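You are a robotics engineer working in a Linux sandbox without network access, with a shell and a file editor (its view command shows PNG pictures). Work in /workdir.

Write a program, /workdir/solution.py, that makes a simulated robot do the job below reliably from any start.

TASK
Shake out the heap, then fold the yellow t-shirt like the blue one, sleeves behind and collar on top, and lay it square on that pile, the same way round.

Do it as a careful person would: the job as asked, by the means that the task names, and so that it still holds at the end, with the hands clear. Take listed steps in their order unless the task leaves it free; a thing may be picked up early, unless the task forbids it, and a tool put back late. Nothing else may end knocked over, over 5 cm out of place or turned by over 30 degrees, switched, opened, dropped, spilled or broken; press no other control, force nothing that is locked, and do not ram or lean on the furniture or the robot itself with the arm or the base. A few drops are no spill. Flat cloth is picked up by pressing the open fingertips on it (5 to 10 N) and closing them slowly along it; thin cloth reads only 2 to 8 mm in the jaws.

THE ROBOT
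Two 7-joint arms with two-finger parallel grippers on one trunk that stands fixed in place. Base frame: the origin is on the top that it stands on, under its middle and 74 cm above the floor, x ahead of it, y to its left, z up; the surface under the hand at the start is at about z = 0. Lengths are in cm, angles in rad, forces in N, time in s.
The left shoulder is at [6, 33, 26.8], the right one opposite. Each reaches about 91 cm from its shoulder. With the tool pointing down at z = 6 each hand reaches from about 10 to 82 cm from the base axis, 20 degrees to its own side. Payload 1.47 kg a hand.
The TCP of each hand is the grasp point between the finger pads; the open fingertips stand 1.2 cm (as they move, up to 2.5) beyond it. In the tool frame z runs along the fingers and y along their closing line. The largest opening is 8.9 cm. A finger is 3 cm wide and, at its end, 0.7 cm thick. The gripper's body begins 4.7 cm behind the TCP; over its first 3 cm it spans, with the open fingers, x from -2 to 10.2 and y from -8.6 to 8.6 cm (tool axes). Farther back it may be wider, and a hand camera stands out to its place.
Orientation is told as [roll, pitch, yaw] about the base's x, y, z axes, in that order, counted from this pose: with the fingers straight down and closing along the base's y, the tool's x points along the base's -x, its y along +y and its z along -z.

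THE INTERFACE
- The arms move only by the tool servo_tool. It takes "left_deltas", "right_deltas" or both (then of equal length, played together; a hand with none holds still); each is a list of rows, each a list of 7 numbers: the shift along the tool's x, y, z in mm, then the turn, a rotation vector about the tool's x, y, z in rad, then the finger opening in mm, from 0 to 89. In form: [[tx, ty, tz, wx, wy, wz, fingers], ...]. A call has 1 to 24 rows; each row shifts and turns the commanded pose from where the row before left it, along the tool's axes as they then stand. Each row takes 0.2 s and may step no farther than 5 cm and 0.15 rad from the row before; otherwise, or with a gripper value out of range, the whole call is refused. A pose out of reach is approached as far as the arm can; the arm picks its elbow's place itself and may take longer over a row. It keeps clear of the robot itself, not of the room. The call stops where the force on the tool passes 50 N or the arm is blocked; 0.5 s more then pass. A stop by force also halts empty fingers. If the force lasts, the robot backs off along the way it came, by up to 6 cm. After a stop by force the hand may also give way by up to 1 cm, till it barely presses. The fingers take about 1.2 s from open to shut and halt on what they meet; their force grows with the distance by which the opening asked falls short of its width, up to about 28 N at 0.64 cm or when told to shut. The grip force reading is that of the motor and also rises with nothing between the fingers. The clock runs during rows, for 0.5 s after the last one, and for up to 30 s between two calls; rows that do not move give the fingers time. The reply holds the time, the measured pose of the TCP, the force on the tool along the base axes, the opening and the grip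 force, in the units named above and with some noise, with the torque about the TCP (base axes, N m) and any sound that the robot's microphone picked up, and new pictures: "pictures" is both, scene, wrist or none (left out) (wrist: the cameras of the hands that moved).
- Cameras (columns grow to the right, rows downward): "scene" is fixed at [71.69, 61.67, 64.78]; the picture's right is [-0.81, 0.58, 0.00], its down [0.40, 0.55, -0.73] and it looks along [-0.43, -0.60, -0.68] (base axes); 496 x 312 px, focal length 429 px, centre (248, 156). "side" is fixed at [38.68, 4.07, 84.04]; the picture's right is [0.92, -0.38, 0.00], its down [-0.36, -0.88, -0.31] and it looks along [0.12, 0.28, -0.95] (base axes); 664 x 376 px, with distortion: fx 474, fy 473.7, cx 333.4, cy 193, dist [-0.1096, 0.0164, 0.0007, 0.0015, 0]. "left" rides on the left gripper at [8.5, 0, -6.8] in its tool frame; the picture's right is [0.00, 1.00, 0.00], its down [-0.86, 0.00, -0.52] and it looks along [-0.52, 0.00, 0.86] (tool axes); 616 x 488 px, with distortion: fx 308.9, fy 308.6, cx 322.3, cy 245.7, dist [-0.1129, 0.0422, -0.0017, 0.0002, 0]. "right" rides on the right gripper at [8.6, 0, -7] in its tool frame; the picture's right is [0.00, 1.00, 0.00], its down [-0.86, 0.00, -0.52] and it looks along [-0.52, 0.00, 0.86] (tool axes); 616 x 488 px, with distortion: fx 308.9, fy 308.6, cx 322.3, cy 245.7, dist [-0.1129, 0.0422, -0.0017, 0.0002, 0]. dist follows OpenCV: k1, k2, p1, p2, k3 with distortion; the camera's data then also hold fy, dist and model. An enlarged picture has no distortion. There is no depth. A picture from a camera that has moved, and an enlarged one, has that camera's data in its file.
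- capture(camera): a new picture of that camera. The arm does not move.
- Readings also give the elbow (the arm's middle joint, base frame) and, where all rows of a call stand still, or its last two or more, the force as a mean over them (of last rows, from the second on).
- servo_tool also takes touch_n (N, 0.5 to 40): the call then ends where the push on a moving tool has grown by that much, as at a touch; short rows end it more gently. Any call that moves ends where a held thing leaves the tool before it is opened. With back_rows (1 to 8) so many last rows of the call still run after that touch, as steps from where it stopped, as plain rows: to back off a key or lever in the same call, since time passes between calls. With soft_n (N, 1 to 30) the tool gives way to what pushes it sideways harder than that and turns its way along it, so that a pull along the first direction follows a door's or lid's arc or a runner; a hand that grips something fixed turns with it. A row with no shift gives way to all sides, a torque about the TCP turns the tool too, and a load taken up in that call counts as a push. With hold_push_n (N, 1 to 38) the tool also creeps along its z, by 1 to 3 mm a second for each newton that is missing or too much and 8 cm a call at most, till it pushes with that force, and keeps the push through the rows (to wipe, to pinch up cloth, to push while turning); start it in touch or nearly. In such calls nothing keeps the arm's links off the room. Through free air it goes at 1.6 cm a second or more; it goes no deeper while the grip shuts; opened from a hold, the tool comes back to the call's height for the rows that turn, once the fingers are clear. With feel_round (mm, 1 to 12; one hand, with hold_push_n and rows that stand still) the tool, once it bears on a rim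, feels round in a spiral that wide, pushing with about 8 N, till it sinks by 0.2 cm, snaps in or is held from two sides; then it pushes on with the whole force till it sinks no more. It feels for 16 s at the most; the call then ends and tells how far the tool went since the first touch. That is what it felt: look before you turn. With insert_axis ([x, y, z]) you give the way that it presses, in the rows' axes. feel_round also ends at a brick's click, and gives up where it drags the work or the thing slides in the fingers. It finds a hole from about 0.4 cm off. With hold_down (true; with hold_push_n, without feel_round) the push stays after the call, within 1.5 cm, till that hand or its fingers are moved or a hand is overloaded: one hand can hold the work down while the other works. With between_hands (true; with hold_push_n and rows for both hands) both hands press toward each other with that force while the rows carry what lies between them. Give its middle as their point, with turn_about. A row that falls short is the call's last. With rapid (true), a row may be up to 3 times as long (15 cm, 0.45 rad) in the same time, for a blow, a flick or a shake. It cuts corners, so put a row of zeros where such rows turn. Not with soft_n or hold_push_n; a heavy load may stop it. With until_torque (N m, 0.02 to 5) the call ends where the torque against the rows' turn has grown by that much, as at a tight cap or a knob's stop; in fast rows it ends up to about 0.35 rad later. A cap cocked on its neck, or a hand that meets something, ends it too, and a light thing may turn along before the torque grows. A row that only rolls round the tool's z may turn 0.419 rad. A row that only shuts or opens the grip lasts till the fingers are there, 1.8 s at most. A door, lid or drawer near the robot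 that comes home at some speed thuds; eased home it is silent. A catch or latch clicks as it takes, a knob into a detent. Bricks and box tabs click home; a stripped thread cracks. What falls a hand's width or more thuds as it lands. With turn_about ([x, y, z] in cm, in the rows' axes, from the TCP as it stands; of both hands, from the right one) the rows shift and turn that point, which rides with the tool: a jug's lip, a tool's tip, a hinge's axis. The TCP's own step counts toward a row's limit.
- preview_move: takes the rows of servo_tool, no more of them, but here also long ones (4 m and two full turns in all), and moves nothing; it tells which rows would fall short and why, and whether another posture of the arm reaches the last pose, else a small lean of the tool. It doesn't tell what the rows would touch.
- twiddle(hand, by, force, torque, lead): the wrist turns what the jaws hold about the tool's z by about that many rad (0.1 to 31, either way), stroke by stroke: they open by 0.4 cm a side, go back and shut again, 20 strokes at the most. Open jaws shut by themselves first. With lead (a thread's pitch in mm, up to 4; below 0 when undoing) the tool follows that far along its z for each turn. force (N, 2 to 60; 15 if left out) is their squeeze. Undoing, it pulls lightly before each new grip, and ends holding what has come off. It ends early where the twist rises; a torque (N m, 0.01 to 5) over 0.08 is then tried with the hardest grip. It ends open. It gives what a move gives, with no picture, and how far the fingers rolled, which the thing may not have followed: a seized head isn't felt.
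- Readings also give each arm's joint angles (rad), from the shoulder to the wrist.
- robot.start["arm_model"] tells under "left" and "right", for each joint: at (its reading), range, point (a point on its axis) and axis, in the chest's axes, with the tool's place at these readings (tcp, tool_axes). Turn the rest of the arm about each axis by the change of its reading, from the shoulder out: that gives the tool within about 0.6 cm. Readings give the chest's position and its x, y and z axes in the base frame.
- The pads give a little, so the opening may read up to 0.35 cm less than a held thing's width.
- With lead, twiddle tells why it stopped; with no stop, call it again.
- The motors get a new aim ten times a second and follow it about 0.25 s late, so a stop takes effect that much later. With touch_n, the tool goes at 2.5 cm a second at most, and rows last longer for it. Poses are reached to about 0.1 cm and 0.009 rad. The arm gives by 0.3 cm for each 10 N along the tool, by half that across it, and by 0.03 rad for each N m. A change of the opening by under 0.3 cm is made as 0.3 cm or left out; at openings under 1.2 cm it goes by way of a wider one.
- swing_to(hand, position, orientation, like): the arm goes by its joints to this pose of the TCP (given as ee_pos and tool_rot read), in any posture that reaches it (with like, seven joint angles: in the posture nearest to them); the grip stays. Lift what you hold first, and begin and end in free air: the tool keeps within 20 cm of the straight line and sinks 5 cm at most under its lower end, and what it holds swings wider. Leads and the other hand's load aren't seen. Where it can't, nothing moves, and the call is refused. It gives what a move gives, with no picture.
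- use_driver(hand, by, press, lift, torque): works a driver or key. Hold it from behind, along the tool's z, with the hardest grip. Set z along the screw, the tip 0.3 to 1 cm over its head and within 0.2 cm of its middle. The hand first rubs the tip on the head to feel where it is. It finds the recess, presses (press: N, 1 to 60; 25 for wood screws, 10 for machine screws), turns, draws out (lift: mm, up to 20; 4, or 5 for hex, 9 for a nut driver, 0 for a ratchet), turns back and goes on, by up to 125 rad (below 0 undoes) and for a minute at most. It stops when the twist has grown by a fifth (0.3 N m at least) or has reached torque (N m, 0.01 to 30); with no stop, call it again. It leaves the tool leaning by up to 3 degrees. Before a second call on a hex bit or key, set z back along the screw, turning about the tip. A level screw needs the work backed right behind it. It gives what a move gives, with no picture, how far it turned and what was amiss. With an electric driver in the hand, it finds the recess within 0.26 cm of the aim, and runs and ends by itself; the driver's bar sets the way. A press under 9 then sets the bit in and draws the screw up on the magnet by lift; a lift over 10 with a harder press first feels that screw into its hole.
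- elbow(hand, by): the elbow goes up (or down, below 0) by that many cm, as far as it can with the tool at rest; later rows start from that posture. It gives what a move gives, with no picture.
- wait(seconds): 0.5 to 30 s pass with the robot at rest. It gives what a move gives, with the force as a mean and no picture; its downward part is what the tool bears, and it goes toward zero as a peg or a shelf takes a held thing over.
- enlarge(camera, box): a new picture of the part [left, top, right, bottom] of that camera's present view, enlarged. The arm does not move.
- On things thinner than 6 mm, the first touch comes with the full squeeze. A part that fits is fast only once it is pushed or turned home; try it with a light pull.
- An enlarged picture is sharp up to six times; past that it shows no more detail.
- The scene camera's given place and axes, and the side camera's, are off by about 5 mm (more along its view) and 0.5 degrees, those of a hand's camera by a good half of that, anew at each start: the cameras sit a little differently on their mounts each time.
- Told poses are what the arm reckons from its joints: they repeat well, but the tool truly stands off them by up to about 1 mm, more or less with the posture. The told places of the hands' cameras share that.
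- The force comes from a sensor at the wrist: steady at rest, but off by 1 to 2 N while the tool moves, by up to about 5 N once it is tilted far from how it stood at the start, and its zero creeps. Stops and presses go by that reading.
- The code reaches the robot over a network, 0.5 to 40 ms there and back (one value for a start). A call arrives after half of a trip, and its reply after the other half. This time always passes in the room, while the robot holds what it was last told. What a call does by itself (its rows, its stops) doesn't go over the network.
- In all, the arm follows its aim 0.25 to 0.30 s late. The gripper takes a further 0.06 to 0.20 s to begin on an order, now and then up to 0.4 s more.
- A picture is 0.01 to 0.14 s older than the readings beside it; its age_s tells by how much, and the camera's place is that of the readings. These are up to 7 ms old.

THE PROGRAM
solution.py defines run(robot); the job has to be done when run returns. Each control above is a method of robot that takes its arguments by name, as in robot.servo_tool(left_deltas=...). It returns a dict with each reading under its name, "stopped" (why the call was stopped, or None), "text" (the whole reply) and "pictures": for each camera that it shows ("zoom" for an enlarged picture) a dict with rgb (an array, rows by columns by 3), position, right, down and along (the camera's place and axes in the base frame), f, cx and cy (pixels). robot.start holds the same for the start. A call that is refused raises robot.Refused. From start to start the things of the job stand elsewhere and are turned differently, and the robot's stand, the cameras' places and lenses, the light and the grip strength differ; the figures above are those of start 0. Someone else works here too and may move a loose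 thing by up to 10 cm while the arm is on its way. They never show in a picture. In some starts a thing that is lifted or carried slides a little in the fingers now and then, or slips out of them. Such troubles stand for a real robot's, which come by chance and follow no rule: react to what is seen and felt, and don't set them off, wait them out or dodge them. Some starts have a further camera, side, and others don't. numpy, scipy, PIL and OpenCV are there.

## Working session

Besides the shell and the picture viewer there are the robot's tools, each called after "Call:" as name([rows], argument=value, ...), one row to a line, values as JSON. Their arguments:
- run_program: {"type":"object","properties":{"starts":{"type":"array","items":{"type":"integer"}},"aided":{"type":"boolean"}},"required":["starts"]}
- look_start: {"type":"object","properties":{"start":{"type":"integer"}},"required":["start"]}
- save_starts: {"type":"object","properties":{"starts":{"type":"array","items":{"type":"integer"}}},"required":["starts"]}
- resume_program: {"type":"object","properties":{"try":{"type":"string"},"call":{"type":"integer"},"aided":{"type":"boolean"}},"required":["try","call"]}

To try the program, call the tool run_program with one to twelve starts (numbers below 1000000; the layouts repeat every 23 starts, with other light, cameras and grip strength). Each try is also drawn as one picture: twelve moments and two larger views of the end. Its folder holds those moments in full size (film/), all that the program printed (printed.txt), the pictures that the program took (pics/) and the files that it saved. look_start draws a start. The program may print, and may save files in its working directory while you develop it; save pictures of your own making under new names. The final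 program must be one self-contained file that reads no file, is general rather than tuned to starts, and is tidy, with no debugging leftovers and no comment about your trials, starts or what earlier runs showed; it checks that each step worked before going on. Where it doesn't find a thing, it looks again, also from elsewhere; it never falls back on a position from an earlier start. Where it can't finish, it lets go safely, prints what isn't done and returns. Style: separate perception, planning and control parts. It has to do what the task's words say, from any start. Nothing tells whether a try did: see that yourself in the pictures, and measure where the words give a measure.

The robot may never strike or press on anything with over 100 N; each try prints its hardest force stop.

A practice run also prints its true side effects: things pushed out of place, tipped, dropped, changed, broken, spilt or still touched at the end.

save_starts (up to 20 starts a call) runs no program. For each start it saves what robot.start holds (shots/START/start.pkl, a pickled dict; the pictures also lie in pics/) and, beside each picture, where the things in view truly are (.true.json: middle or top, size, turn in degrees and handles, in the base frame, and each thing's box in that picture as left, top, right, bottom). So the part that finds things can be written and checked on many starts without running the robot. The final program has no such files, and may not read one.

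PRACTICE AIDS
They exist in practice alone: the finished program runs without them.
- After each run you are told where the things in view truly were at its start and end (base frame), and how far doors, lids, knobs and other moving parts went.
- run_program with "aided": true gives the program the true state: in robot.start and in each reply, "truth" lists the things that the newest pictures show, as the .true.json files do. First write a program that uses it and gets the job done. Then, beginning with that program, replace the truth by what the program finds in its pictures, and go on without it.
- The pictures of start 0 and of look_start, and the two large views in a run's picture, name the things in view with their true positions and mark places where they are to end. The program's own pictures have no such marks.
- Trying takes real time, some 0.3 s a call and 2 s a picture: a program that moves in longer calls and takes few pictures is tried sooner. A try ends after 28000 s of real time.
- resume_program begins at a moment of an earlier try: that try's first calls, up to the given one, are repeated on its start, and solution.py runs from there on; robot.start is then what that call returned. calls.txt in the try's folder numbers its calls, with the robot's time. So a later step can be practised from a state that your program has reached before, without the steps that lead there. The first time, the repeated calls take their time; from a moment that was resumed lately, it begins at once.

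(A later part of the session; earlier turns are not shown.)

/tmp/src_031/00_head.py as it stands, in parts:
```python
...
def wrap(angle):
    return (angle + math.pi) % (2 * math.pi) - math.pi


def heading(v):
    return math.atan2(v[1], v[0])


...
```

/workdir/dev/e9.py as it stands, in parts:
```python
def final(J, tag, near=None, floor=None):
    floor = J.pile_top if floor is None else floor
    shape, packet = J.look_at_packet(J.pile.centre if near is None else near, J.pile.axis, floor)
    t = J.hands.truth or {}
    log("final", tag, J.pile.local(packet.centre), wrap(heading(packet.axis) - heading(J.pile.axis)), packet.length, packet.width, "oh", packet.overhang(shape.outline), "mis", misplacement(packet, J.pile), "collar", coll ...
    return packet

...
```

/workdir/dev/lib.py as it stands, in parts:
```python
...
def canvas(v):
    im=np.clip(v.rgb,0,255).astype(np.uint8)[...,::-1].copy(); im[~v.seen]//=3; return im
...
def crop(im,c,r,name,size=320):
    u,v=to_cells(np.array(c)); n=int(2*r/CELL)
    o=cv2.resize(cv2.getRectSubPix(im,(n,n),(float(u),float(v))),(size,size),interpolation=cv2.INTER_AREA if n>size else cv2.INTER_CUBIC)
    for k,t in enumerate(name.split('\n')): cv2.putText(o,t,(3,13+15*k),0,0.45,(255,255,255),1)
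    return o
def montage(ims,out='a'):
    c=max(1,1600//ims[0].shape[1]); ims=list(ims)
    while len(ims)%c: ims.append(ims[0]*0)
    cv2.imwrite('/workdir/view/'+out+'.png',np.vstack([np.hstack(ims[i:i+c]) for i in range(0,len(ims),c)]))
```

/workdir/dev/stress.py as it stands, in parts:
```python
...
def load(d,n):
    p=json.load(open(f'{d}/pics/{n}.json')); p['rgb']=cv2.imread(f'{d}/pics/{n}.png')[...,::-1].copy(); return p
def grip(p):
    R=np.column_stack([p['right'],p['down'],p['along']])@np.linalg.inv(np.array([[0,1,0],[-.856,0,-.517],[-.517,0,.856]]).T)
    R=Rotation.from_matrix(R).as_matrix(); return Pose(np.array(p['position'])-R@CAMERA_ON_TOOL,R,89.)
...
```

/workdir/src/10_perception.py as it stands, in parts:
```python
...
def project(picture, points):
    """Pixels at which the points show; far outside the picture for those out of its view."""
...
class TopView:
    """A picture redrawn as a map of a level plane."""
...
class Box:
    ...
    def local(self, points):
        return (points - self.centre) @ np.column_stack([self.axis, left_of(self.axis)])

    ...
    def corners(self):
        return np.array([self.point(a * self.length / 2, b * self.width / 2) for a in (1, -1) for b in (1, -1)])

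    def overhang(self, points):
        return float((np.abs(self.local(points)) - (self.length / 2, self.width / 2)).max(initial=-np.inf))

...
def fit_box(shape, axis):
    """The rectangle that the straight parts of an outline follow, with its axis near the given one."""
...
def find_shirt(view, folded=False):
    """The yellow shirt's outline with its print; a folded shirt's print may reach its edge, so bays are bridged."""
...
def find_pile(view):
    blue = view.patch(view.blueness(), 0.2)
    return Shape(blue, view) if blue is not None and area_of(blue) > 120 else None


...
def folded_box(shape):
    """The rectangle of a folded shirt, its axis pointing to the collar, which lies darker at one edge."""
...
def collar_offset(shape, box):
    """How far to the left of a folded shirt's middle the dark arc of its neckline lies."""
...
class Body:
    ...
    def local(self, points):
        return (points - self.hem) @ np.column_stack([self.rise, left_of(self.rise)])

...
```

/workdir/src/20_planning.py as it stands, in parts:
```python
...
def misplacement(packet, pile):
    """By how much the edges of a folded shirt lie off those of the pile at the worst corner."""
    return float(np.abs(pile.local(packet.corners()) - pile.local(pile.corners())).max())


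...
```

Call:
run_program(starts=[82,83,84,85,86,87,88,89,90,91,92,93], aided=false)

```text
start 82: the program ran to its end; ended at 270 s after 115 calls; force stops 0; side effects: none; picture: runs/032_start82/film.png
truly, at the start (base frame, cm): yellow t-shirt middle [56.2, 25.0, 3.2], its own corners (two of the hem, then the upper outer ends) [[48.3, 24.7, 0.1], [55.6, 25.4, 0.1], [61.0, 15.0, 0.1], [50.9, 32.8, 0.1]], the middle of its top edge [64.6, 22.6, 0.5], 21% lying open
truly, at the end (base frame, cm): yellow t-shirt middle [30.9, -42.8, 5.5], its own corners (two of the hem, then the upper outer ends) [[41.3, -43.6, 5.4], [39.2, -43.9, 5.1], [30.6, -38.5, 5.7], [31.2, -48.2, 5.0]], the middle of its top edge [40.5, -42.1, 6.0], 25% lying open; folded blue t-shirt middle [31.2, -43.4, 3.1], turned -93.0 degrees; folded green t-shirt middle [31.4, -43.7, 1.0], turned -94.0 degrees; checked napkin middle [59.8, -45.4, 2.2], its own corners [[68.6, -39.7, 0.1], [62.5, -50.5, 0.1], [61.9, -53.0, 0.1], [49.1, -33.5, 0.1]], 26% lying open
The yellow shirt lies folded on the pile.

start 83: the program ran to its end; ended at 245 s after 119 calls; force stops 0; side effects: none; picture: runs/032_start83/film.png
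truly, at the start (base frame, cm): yellow t-shirt middle [59.1, 36.2, 3.2], its own corners (two of the hem, then the upper outer ends) [[51.7, 39.1, 0.1], [58.6, 36.8, 0.1], [59.5, 25.2, 0.1], [57.3, 45.5, 0.1]], the middle of its top edge [65.8, 30.7, 0.5], 21% lying open
truly, at the end (base frame, cm): yellow t-shirt middle [25.7, -34.0, 5.4], its own corners (two of the hem, then the upper outer ends) [[36.8, -31.3, 5.4], [35.6, -35.4, 4.9], [22.8, -31.8, 6.3], [23.0, -32.2, 4.7]], the middle of its top edge [36.1, -32.8, 5.2], 26% lying open; folded blue t-shirt middle [26.6, -34.0, 3.1], turned -85.0 degrees; folded green t-shirt middle [27.1, -33.6, 1.0], turned -86.0 degrees; checked napkin middle [54.8, -35.4, 2.2], its own corners [[63.7, -29.7, 0.1], [57.5, -40.5, 0.1], [56.9, -43.0, 0.1], [44.1, -23.5, 0.1]], 26% lying open
The yellow shirt lies folded on the pile.

start 84: the program ran to its end; ended at 298 s after 131 calls; force stops 0; side effects: none; picture: runs/032_start84/film.png
truly, at the start (base frame, cm): yellow t-shirt middle [60.5, 18.2, 3.2], its own corners (two of the hem, then the upper outer ends) [[52.7, 16.8, 0.1], [59.8, 18.5, 0.1], [66.7, 9.1, 0.1], [54.0, 25.2, 0.1]], the middle of its top edge [69.1, 17.1, 0.5], 21% lying open
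truly, at the end (base frame, cm): yellow t-shirt middle [24.5, -49.7, 5.3], its own corners (two of the hem, then the upper outer ends) [[34.0, -46.5, 5.1], [33.3, -50.4, 5.1], [24.8, -45.3, 5.4], [25.4, -49.2, 5.1]], the middle of its top edge [35.4, -46.6, 4.6], 27% lying open; folded blue t-shirt middle [25.8, -49.6, 3.1], turned -78.0 degrees; folded green t-shirt middle [26.1, -48.9, 1.0], turned -79.0 degrees; checked napkin middle [54.8, -50.4, 2.2], its own corners [[63.6, -44.7, 0.1], [57.5, -55.5, 0.1], [56.9, -58.0, 0.1], [44.1, -38.5, 0.1]], 26% lying open
The yellow shirt lies folded on the pile.

start 85: the program ran to its end; ended at 263 s after 117 calls; force stops 0; side effects: none; picture: runs/032_start85/film.png
truly, at the start (base frame, cm): yellow t-shirt middle [55.8, 25.2, 3.2], its own corners (two of the hem, then the upper outer ends) [[47.9, 24.7, 0.1], [55.1, 25.6, 0.1], [60.9, 15.4, 0.1], [50.2, 32.8, 0.1]], the middle of its top edge [64.2, 23.1, 0.5], 20% lying open
truly, at the end (base frame, cm): yellow t-shirt middle [30.4, -44.5, 5.4], its own corners (two of the hem, then the upper outer ends) [[41.0, -42.3, 5.3], [40.1, -45.8, 5.2], [31.0, -39.3, 5.5], [29.4, -42.0, 5.2]], the middle of its top edge [41.1, -43.6, 5.3], 24% lying open; folded blue t-shirt middle [31.3, -44.8, 3.1], turned -86.0 degrees; folded green t-shirt middle [31.8, -44.4, 1.0], turned -87.0 degrees; checked napkin middle [59.8, -45.4, 2.2], its own corners [[68.6, -39.7, 0.1], [62.5, -50.5, 0.1], [61.9, -53.0, 0.1], [49.1, -33.5, 0.1]], 26% lying open
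The yellow shirt lies folded on the pile.

start 86: the program ran to its end; ended at 270 s after 119 calls; force stops 0; side effects: none; picture: runs/032_start86/film.png
truly, at the start (base frame, cm): yellow t-shirt middle [64.9, 31.2, 3.2], its own corners (two of the hem, then the upper outer ends) [[56.9, 31.3, 0.1], [64.2, 31.6, 0.1], [69.1, 21.0, 0.1], [59.9, 39.3, 0.1]], the middle of its top edge [73.1, 28.3, 0.5], 20% lying open
truly, at the end (base frame, cm): yellow t-shirt middle [30.5, -44.0, 5.4], its own corners (two of the hem, then the upper outer ends) [[41.6, -41.7, 5.0], [41.0, -44.5, 5.6], [29.7, -37.4, 5.7], [28.9, -41.2, 5.1]], the middle of its top edge [40.4, -44.3, 5.0], 24% lying open; folded blue t-shirt middle [32.3, -43.4, 3.1], turned -89.0 degrees; folded green t-shirt middle [32.6, -43.4, 1.0], turned -90.0 degrees; checked napkin middle [59.8, -45.4, 2.2], its own corners [[68.7, -39.6, 0.1], [62.5, -50.5, 0.1], [61.9, -53.0, 0.1], [49.1, -33.5, 0.1]], 26% lying open
The yellow shirt lies folded on the pile.

start 87: the program ran to its end; ended at 258 s after 119 calls; force stops 0; side effects: none; picture: runs/032_start87/film.png
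truly, at the start (base frame, cm): yellow t-shirt middle [60.6, 26.0, 3.2], its own corners (two of the hem, then the upper outer ends) [[52.7, 26.7, 0.1], [60.0, 26.4, 0.1], [64.0, 15.4, 0.1], [56.4, 34.4, 0.1]], the middle of its top edge [68.6, 22.4, 0.5], 21% lying open
truly, at the end (base frame, cm): yellow t-shirt middle [26.7, -50.7, 5.4], its own corners (two of the hem, then the upper outer ends) [[38.0, -49.2, 5.9], [36.6, -52.5, 5.1], [26.8, -44.6, 6.1], [23.7, -50.8, 4.6]], the middle of its top edge [36.6, -49.6, 6.7], 26% lying open; folded blue t-shirt middle [27.6, -50.0, 3.1], turned -95.0 degrees; folded green t-shirt middle [27.9, -50.4, 1.0], turned -96.0 degrees; checked napkin middle [54.8, -50.4, 2.2], its own corners [[63.6, -44.7, 0.1], [57.5, -55.5, 0.1], [56.9, -58.0, 0.1], [44.1, -38.5, 0.1]], 26% lying open
The yellow shirt lies folded on the pile.

start 88: the program ran to its end; ended at 255 s after 117 calls; force stops 0; side effects: none; picture: runs/032_start88/film.png
truly, at the start (base frame, cm): yellow t-shirt middle [55.7, 32.2, 3.2], its own corners (two of the hem, then the upper outer ends) [[47.8, 32.6, 0.1], [55.1, 32.6, 0.1], [59.6, 21.8, 0.1], [51.1, 40.4, 0.1]], the middle of its top edge [63.8, 29.0, 0.5], 21% lying open
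truly, at the end (base frame, cm): yellow t-shirt middle [30.3, -42.7, 5.4], its own corners (two of the hem, then the upper outer ends) [[39.4, -43.8, 4.7], [39.6, -46.2, 5.0], [33.1, -37.5, 6.2], [30.6, -44.1, 5.4]], the middle of its top edge [41.4, -45.3, 4.3], 26% lying open; folded blue t-shirt middle [31.5, -43.8, 3.1], turned -102.0 degrees; folded green t-shirt middle [31.7, -44.4, 1.0], turned -102.0 degrees; checked napkin middle [59.8, -45.4, 2.2], its own corners [[68.6, -39.7, 0.1], [62.5, -50.5, 0.1], [61.9, -53.0, 0.1], [49.1, -33.5, 0.1]], 26% lying open
The yellow shirt lies folded on the pile.

start 89: the program ran to its end; ended at 252 s after 115 calls; force stops 0; side effects: none; picture: runs/032_start89/film.png
truly, at the start (base frame, cm): yellow t-shirt middle [54.1, 29.6, 3.2], its own corners (two of the hem, then the upper outer ends) [[46.2, 30.5, 0.1], [53.5, 30.1, 0.1], [57.3, 19.1, 0.1], [49.9, 38.1, 0.1]], the middle of its top edge [62.0, 26.0, 0.5], 21% lying open
truly, at the end (base frame, cm): yellow t-shirt middle [32.5, -45.0, 5.3], its own corners (two of the hem, then the upper outer ends) [[41.8, -42.0, 5.5], [40.7, -46.1, 5.1], [32.3, -39.5, 5.5], [33.8, -44.3, 4.7]], the middle of its top edge [43.3, -43.6, 4.4], 26% lying open; folded blue t-shirt middle [32.5, -44.9, 3.1], turned -89.0 degrees; folded green t-shirt middle [32.9, -44.9, 1.0], turned -90.0 degrees; checked napkin middle [59.8, -45.4, 2.2], its own corners [[68.6, -39.7, 0.1], [62.5, -50.5, 0.1], [61.9, -53.0, 0.1], [49.1, -33.5, 0.1]], 26% lying open
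The yellow shirt lies folded on the pile.

start 90: the program ran to its end; ended at 263 s after 121 calls; force stops 0; side effects: none; picture: runs/032_start90/film.png
truly, at the start (base frame, cm): yellow t-shirt middle [59.0, 26.4, 3.2], its own corners (two of the hem, then the upper outer ends) [[51.1, 27.0, 0.1], [58.4, 26.8, 0.1], [62.5, 15.9, 0.1], [54.7, 34.8, 0.1]], the middle of its top edge [67.0, 22.9, 0.5], 20% lying open
truly, at the end (base frame, cm): yellow t-shirt middle [25.0, -48.8, 5.4], its own corners (two of the hem, then the upper outer ends) [[35.1, -50.6, 4.5], [33.4, -52.4, 5.6], [26.5, -43.5, 5.9], [26.4, -44.1, 5.1]], the middle of its top edge [35.0, -51.1, 5.0], 24% lying open; folded blue t-shirt middle [25.9, -48.9, 3.1], turned -105.0 degrees; folded green t-shirt middle [26.1, -49.2, 1.0], turned -106.0 degrees; checked napkin middle [54.8, -50.4, 2.2], its own corners [[63.6, -44.7, 0.1], [57.5, -55.5, 0.1], [56.9, -58.0, 0.1], [44.1, -38.5, 0.1]], 26% lying open
The yellow shirt lies folded on the pile.

start 91: the program ran to its end; ended at 251 s after 116 calls; force stops 0; side effects: none; picture: runs/032_start91/film.png
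truly, at the start (base frame, cm): yellow t-shirt middle [66.1, 27.8, 3.2], its own corners (two of the hem, then the upper outer ends) [[58.2, 28.4, 0.1], [65.5, 28.2, 0.1], [69.7, 17.3, 0.1], [61.7, 36.1, 0.1]], the middle of its top edge [74.1, 24.4, 0.5], 21% lying open
truly, at the end (base frame, cm): yellow t-shirt middle [32.9, -44.3, 5.4], its own corners (two of the hem, then the upper outer ends) [[43.6, -42.6, 4.3], [41.5, -46.3, 5.4], [31.6, -40.4, 5.8], [33.3, -45.2, 4.8]], the middle of its top edge [43.3, -44.3, 5.2], 25% lying open; folded blue t-shirt middle [33.0, -44.6, 3.1], turned -96.0 degrees; folded green t-shirt middle [33.3, -45.0, 1.0], turned -96.0 degrees; checked napkin middle [59.8, -45.4, 2.2], its own corners [[68.6, -39.7, 0.1], [62.5, -50.5, 0.1], [61.9, -53.0, 0.1], [49.1, -33.5, 0.1]], 26% lying open
The yellow shirt lies folded on the pile.

start 92: the program ran to its end; ended at 439 s after 189 calls; force stops 0; side effects: none; picture: runs/032_start92/film.png
truly, at the start (base frame, cm): yellow t-shirt middle [55.0, 26.9, 3.2], its own corners (two of the hem, then the upper outer ends) [[47.2, 27.6, 0.1], [54.4, 27.3, 0.1], [58.4, 16.3, 0.1], [50.8, 35.3, 0.1]], the middle of its top edge [63.0, 23.3, 0.5], 20% lying open
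truly, at the end (base frame, cm): yellow t-shirt middle [26.6, -49.2, 5.4], its own corners (two of the hem, then the upper outer ends) [[34.1, -49.1, 5.7], [36.4, -52.2, 5.0], [26.8, -44.4, 6.0], [25.2, -48.5, 4.6]], the middle of its top edge [36.8, -49.5, 5.4], 26% lying open; folded blue t-shirt middle [26.9, -49.3, 3.1], turned -99.0 degrees; folded green t-shirt middle [27.1, -50.0, 1.0], turned -100.0 degrees; checked napkin middle [54.8, -50.4, 2.2], its own corners [[63.6, -44.7, 0.1], [57.5, -55.5, 0.1], [56.9, -58.0, 0.1], [44.1, -38.5, 0.1]], 26% lying open
The yellow shirt lies folded on the pile.

start 93: the program ran to its end; ended at 256 s after 121 calls; force stops 0; side effects: none; picture: runs/032_start93/film.png
truly, at the start (base frame, cm): yellow t-shirt middle [50.1, 25.8, 3.2], its own corners (two of the hem, then the upper outer ends) [[42.6, 23.3, 0.1], [49.4, 25.9, 0.1], [57.5, 17.5, 0.1], [42.9, 31.8, 0.1]], the middle of its top edge [58.8, 25.7, 0.5], 21% lying open
truly, at the end (base frame, cm): yellow t-shirt middle [26.4, -49.5, 5.4], its own corners (two of the hem, then the upper outer ends) [[37.2, -48.4, 4.7], [34.9, -49.9, 5.1], [27.3, -44.5, 5.4], [24.9, -49.7, 4.7]], the middle of its top edge [36.7, -46.7, 5.4], 24% lying open; folded blue t-shirt middle [27.6, -50.2, 3.1], turned -82.0 degrees; folded green t-shirt middle [28.0, -49.5, 1.0], turned -82.0 degrees; checked napkin middle [54.8, -50.4, 2.2], its own corners [[63.7, -44.6, 0.1], [57.5, -55.5, 0.1], [56.9, -58.0, 0.1], [44.1, -38.5, 0.1]], 26% lying open
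The yellow shirt lies folded on the pile.
```

```bash
cd /workdir; cp solution.py /tmp/solution_032.py; rm -rf /tmp/src_032; cp -r src /tmp/src_032; sed -n 1,40p dev/stress.py | cut -c1-220; cat dev/lib.py | head -30 | cut -c1-200; ls runs/032_start82 runs/032_start82/pics runs/032_start82/film
```

```text
"""perception under colour casts: table chroma moved to extremes"""
import sys,json; sys.path.insert(0,'/workdir/dev')
from lib import *
from multiprocessing import Pool
CASTS=[(0.045,0.84,150),(0.045,0.70,150),(0.175,0.60,120),(0.175,0.74,120),(0.125,0.53,60),(0.09,0.88,150),(0.10,0.74,205),(0.06,0.80,205),(0.16,0.66,180),(0.07,0.75,65)]
def load(d,n):
    p=json.load(open(f'{d}/pics/{n}.json')); p['rgb']=cv2.imread(f'{d}/pics/{n}.png')[...,::-1].copy(); return p
def grip(p):
    R=np.column_stack([p['right'],p['down'],p['along']])@np.linalg.inv(np.array([[0,1,0],[-.856,0,-.517],[-.517,0,.856]]).T)
    R=Rotation.from_matrix(R).as_matrix(); return Pose(np.array(p['position'])-R@CAMERA_ON_TOOL,R,89.)
def table(p):
    G["WOOD"]=WOOD
    v=TopView(p,0.,grip(p)); m=v.seen&(MAP_POINTS[...,0]>15)&(MAP_POINTS[...,0]<66)&(np.abs(MAP_POINTS[...,1]+8)<40)&~grown(v.yellowness()>0.08,3)&(v.blueness()<0.05)
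    raw=cv2.remap(p["rgb"],project(p,np.dstack([MAP_POINTS,0*m])).astype(np.float32),None,1); return np.median(raw[m],0)
def recast(p,c0,cast):
    w,bg,g=cast; tgt=np.array([(g+6)*(1+w)/(1-w)-6,g,(g+6)*bg-6])
    return dict(p,rgb=np.clip(p['rgb']*(tgt/c0),0,255).astype(np.uint8))
def one(d):
    names=sorted(f[:-5] for f in os.listdir(d+'/pics') if f.endswith('json') and not f.startswith('000'))
    P={n:load(d,n) for n in names}; out=[]
    c0={h:table([p for n,p in P.items() if h in n][-3 if h=='left' else 1]) for h in HANDS}
    pile=None
    for i,(n,p) in enumerate(P.items()):
        h=n.split('_')[1]; z=p['position'][2]; g=grip(p)
        def res(q):
            if i==0: return 'wall',np.array([free_depth(TopView(q,0.,g))])
            if h=='right' and i<len(P)-2:
                s=find_pile(TopView(q,3.7,g))
                if s is None: return 'pile',np.array([99.])
                b=folded_box(s); return 'pile',np.r_[b.centre,b.length,b.width,10*heading(b.axis),s.cut_off*5]
            if h=='right' or z<37:
                s=find_shirt(TopView(q,6.2 if h=='right' else 2.,g),True)
                if s is None: return 'packet',np.array([99.])
                b=fit_box(s,towards(0)); return 'packet',np.r_[b.centre,b.length,b.width,10*heading(b.axis),b.overhang(s.outline),s.printed/20,collar_offset(s,b)/2,max(0,b.overhang(uncovered_pile(s)))*(h=='right')]
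            s=find_shirt(TopView(q,0.5,g))
            if s is None: return 'shirt',np.array([99.])
            return 'shirt',np.r_[s.outline.min(0),s.outline.max(0),s.area/40,s.printed/10,s.cut_off*5]
        k,r0=res(p)
        for j,c in enumerate(CASTS):
            r=res(recast(p,c0[h],c))[1]; e=np.abs(r-r0)
import glob,pickle,re,os,cv2,numpy as np,sys
G={'__name__':'sol'}
exec(compile(''.join(open(f).read() for f in sorted(glob.glob('/workdir/src/*.py'))),'sol','exec'),G)
globals().update({k:v for k,v in G.items() if not k.startswith('__')})
def views(pat,height=0.5):
    fs=sorted(glob.glob('/workdir/runs/'+pat+'.pkl'),key=lambda f:(f.split('/')[-2][:3],int(re.findall(r'start(\d+)',f)[0]),f))
    for f in fs:
        pic,g,truth=pickle.load(open(f,'rb'))[:3]
        yield f.split('/')[-2].replace('_start','/')+' '+f.split('/')[-1][1:-4],TopView(pic,height,g and Pose(*g)),truth
def canvas(v):
    im=np.clip(v.rgb,0,255).astype(np.uint8)[...,::-1].copy(); im[~v.seen]//=3; return im
def line(im,pts,c=(255,0,255),closed=False): cv2.polylines(im,[(to_cells(np.array(pts)[:,:2])*8).round().astype(np.int32)],closed,c,1,cv2.LINE_AA,3)
def dot(im,p,c=(0,0,255)): cv2.circle(im,tuple(int(x) for x in to_cells(np.array(p[:2]))),4,c,2)
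def crop(im,c,r,name,size=320):
    u,v=to_cells(np.array(c)); n=int(2*r/CELL)
    o=cv2.resize(cv2.getRectSubPix(im,(n,n),(float(u),float(v))),(size,size),interpolation=cv2.INTER_AREA if n>size else cv2.INTER_CUBIC)
    for k,t in enumerate(name.split('\n')): cv2.putText(o,t,(3,13+15*k),0,0.45,(255,255,255),1)
    return o
def montage(ims,out='a'):
    c=max(1,1600//ims[0].shape[1]); ims=list(ims)
    while len(ims)%c: ims.append(ims[0]*0)
    cv2.imwrite('/workdir/view/'+out+'.png',np.vstack([np.hstack(ims[i:i+c]) for i in range(0,len(ims),c)]))
runs/032_start82:
calls.txt
film
film.png
pics
printed.txt
solution.py

runs/032_start82/film:
00_0s.png
01_21s.png
02_42s.png
03_55s.png
04_73s.png
05_96s.png
06_115s.png
07_147s.png
08_178s.png
09_198s.png
10_235s.png
11_270s.png

runs/032_start82/pics:
000_left.json
000_left.png
000_right.json
000_right.png
000_scene.json
000_scene.png
000_side.json
000_side.png
005_left.json
005_left.png
007_right.json
007_right.png
010_right.json
010_right.png
012_left.json
012_left.png
031_left.json
031_left.png
050_left.json
050_left.png
066_left.json
066_left.png
080_left.json
080_left.png
094_left.json
094_left.png
109_right.json
109_right.png
113_right.json
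113_right.png
116_left.json
116_left.png
133_right.json
133_right.png
145_right.json
145_right.png
```

View /workdir/runs/032_start92/film.png

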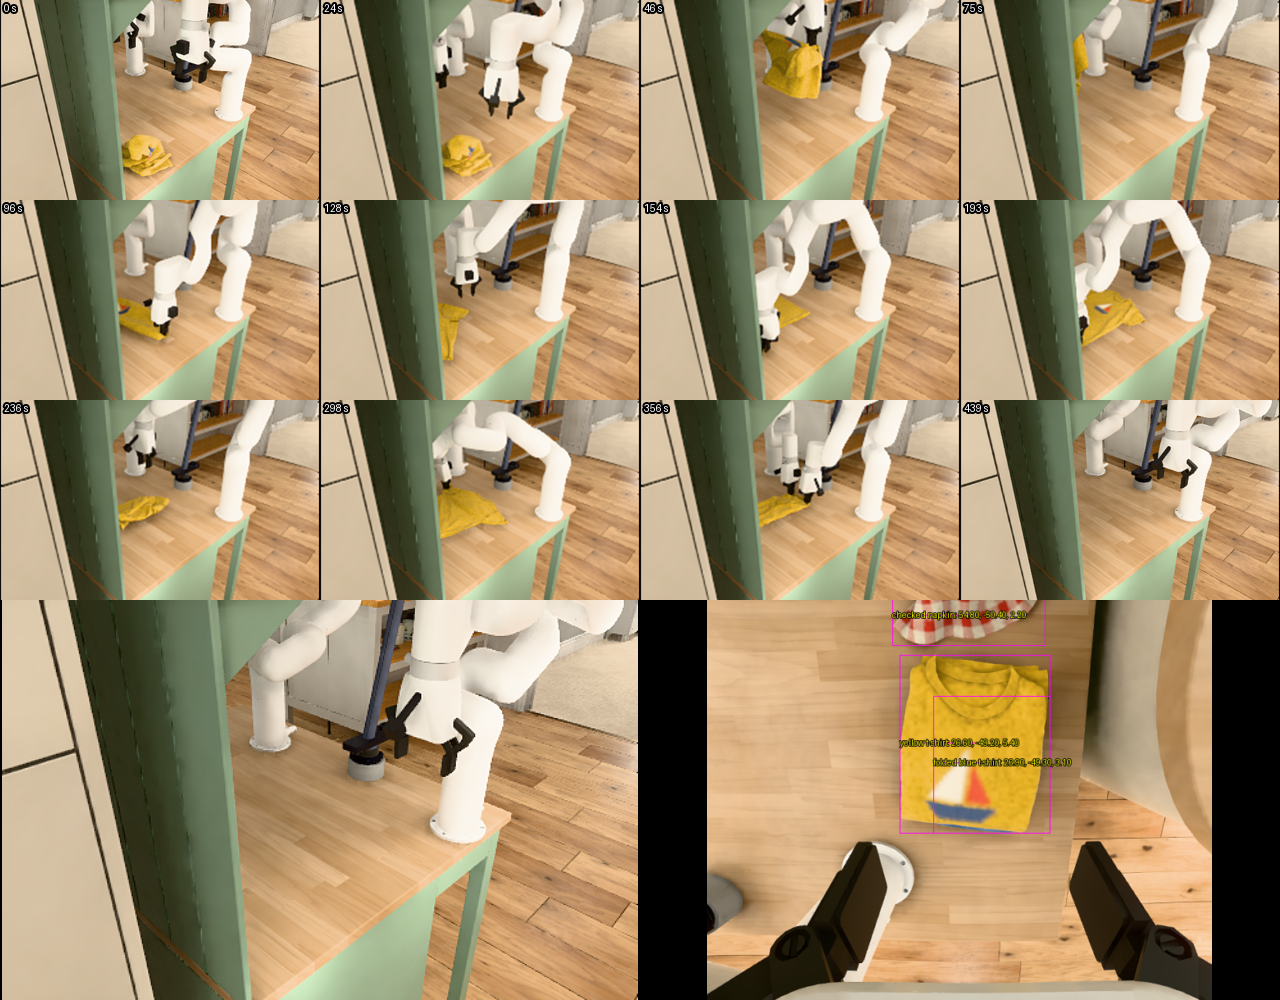

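```bash
cd /workdir; cat > dev/final.py <<'EOF'
"""python3 dev/final.py RUN : end pictures of clean runs with the blue shirt's outline, and measures"""
import sys; sys.path.insert(0,'/workdir/dev')
from stress import *
def fine(pic,c,r,size,h):
    g=np.linspace(r,-r,size); P=np.dstack([np.repeat((c[0]+g)[:,None],size,1),np.repeat((c[1]+g)[None],size,0),np.full((size,size),h)])
    return cv2.remap(pic['rgb'],project(pic,P).astype(np.float32),None,cv2.INTER_CUBIC)[...,::-1].copy()
ims=[]
for d in sorted(glob.glob(f'/workdir/runs/{sys.argv[1]}_start*'),key=lambda d:int(d.split('start')[-1])):
    names=sorted(f[:-5] for f in os.listdir(d+'/pics') if f.endswith('json') and not f.startswith('000'))
    R=[n for n in names if 'right' in n]
    p=load(d,R[1]); pile=folded_box(find_pile(TopView(p,3.7,grip(p))))
    p=load(d,R[-1]); s=find_shirt(TopView(p,6.2,grip(p)),True); b=fit_box(s,pile.axis)
    L=pile.local(s.outline); edges=np.r_[L.max(0)-(pile.length/2,pile.width/2),-L.min(0)-(pile.length/2,pile.width/2)]
    print(d[-7:],'pics',len(names),'size diff %+.1f %+.1f'%(b.length-pile.length,b.width-pile.width),'edges F/L/B/R',edges.round(1),'corner %.1f'%misplacement(b,pile),'turn %+.0f'%np.degrees(wrap(heading(b.axis)-heading(pile.axis))),'out %.1f'%b.overhang(s.outline),'collar %+.1f'%collar_offset(s,b),'off',pile.local(b.centre).round(1))
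    c,r,size=pile.centre,15,390; im=fine(p,c,r,size,6.2); px=lambda q:((c[1]+r-q[1])*size/2/r,(c[0]+r-q[0])*size/2/r)
    cv2.polylines(im,[np.int32([px(q) for q in pile.corners()[[0,1,3,2]]])],True,(255,255,0),1,cv2.LINE_AA)
    cv2.putText(im,d[-7:],(3,13),0,0.5,(255,255,255),1); ims.append(im)
montage(ims)
EOF
python3 dev/final.py 032
```

```text
start82 pics 14 size diff -0.8 -0.2 edges F/L/B/R [ 0.9  0.9 -0.7 -0.3] corner 2.0 turn -4 out 0.3 collar +1.8 off [1.  0.6]
start83 pics 16 size diff -0.4 +0.4 edges F/L/B/R [ 0.9  0.9 -0.   0.6] corner 0.8 turn -2 out 0.6 collar +0.4 off [ 0.3 -0.1]
start84 pics 17 size diff +0.3 +0.5 edges F/L/B/R [1.  0.6 0.3 0.2] corner 0.4 turn -0 out 1.0 collar -0.2 off [-0.2  0.1]
start85 pics 14 size diff +0.1 -1.3 edges F/L/B/R [ 1.1 -0.1  0.2 -0.6] corner 1.1 turn -1 out 0.9 collar +0.0 off [0.  0.2]
start86 pics 15 size diff +0.1 -1.2 edges F/L/B/R [-0.2 -1.2  0.6  0.6] corner 1.9 turn +2 out 0.3 collar -0.8 off [-0.5 -0.9]
start87 pics 16 size diff -0.4 -0.1 edges F/L/B/R [ 0.4 -0.6 -0.3  1.1] corner 1.0 turn +0 out 0.4 collar +1.2 off [ 0.4 -0.9]
start88 pics 14 size diff +0.6 -0.8 edges F/L/B/R [ 0.4  0.5  0.6 -1. ] corner 1.3 turn -1 out 0.2 collar -0.4 off [-0.3  0.8]
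start89 pics 14 size diff +0.1 -0.1 edges F/L/B/R [ 1.2  0.3 -0.6  0.6] corner 1.5 turn +4 out 0.7 collar +0.4 off [ 0.8 -0.2]
start90 pics 16 size diff -0.6 -0.5 edges F/L/B/R [ 0.3 -0.4  0.   0.2] corner 0.6 turn +0 out 0.9 collar -0.2 off [-0.3 -0.2]
start91 pics 15 size diff -0.3 -0.0 edges F/L/B/R [ 1.4  0.4 -0.9  0.2] corner 1.2 turn +2 out 1.1 collar +0.4 off [0.7 0.3]
start92 pics 21 size diff -0.3 +0.1 edges F/L/B/R [ 1.2  0.3 -1.   0.4] corner 1.5 turn +2 out 0.3 collar +0.4 off [ 1. -0.]
start93 pics 16 size diff -0.2 -1.0 edges F/L/B/R [ 0.6  0.6  0.3 -0.9] corner 1.4 turn -1 out 0.9 collar +1.2 off [-0.3  0.8]
```

View /workdir/view/a.png

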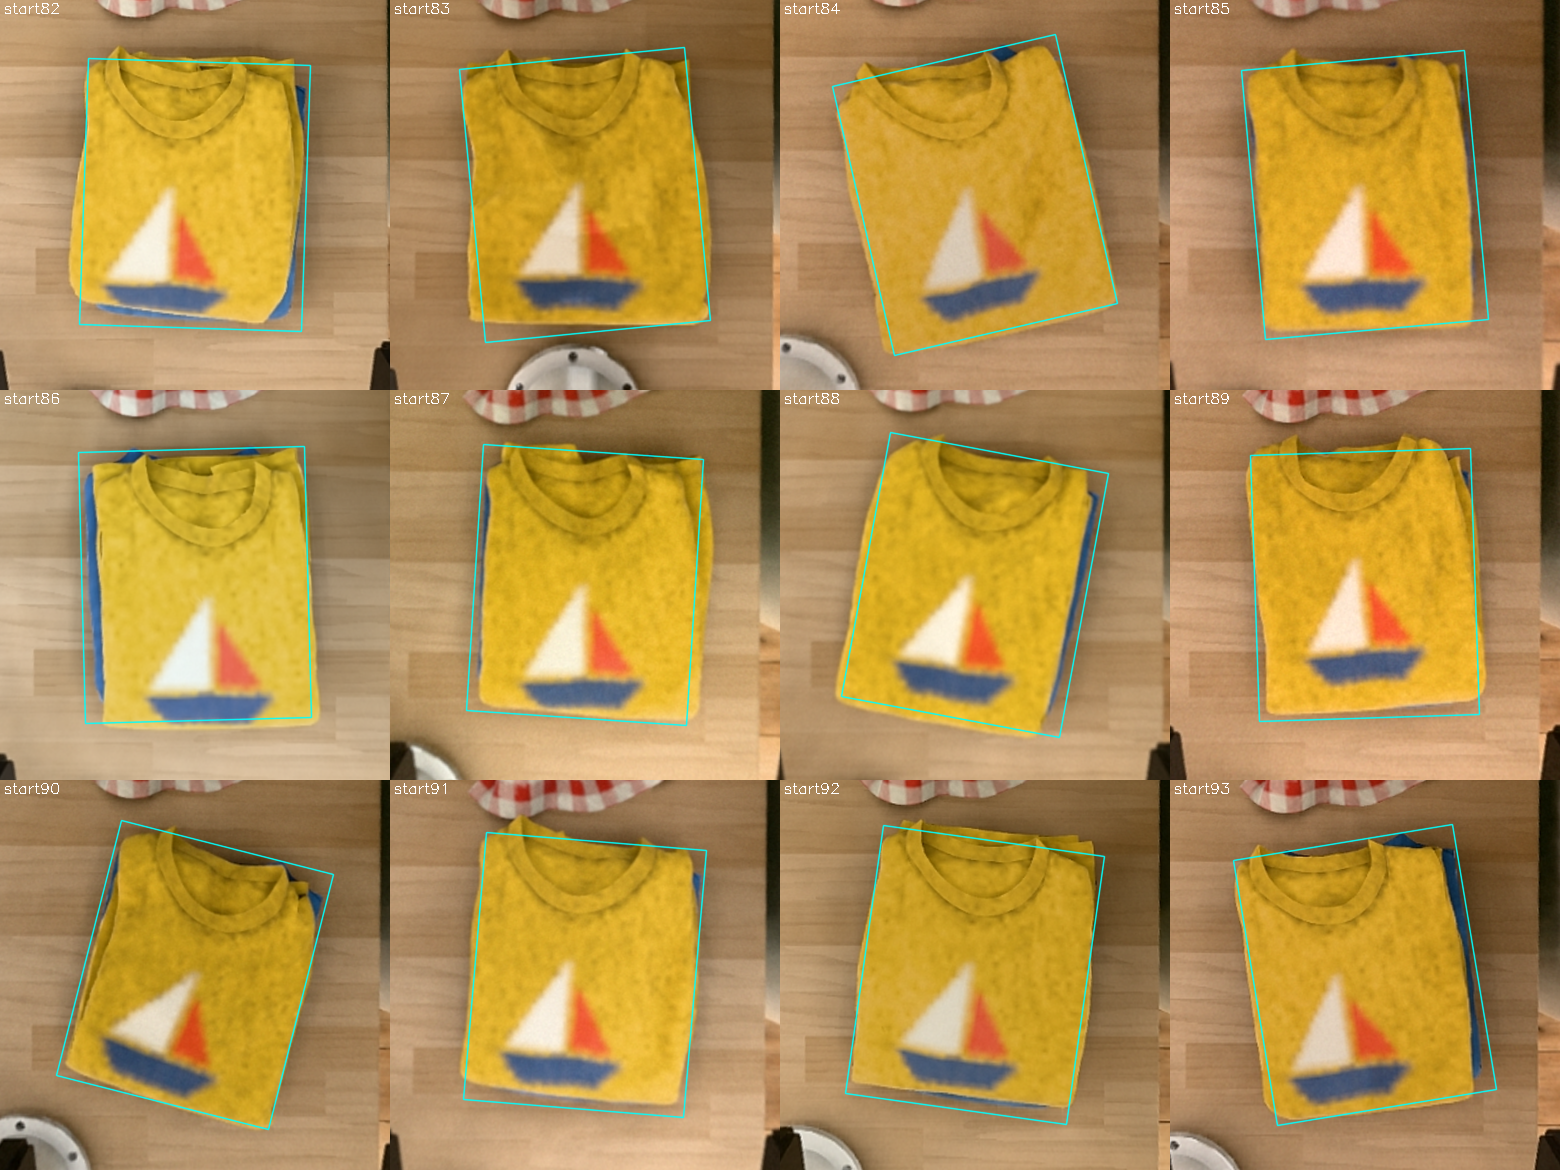

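```bash
cd /workdir; head -5 runs/032_start92/calls.txt | cut -c1-200; grep -ihE "stop|left the|thud|slip|refus" runs/032_*/calls.txt | cut -c1-160 | sed 's/[0-9.]\+/N/g' | sort | uniq -c | sort -rn | head; cat > dev/seqc.py <<'EOF'
import sys; sys.path.insert(0,'/workdir/dev')
from stress import *
ims=[]
for st in sys.argv[2:]:
    d=f'/workdir/runs/{sys.argv[1]}_start{st}'
    for n in sorted(f[:-5] for f in os.listdir(d+'/pics') if f.endswith('json') and 'left' in f and not f.startswith('000'))[1:]:
        p=load(d,n); ims.append(crop(canvas(TopView(p,0.5,grip(p))),(42,8),36,f'{st} {n}',225))
montage(ims)
EOF
python3 dev/seqc.py 032 92 84 86
```

```text
1 1.9 s servo_tool
2 5.9 s swing_to
3 9.1 s swing_to
4 9.1 s capture
5 11.0 s servo_tool
```

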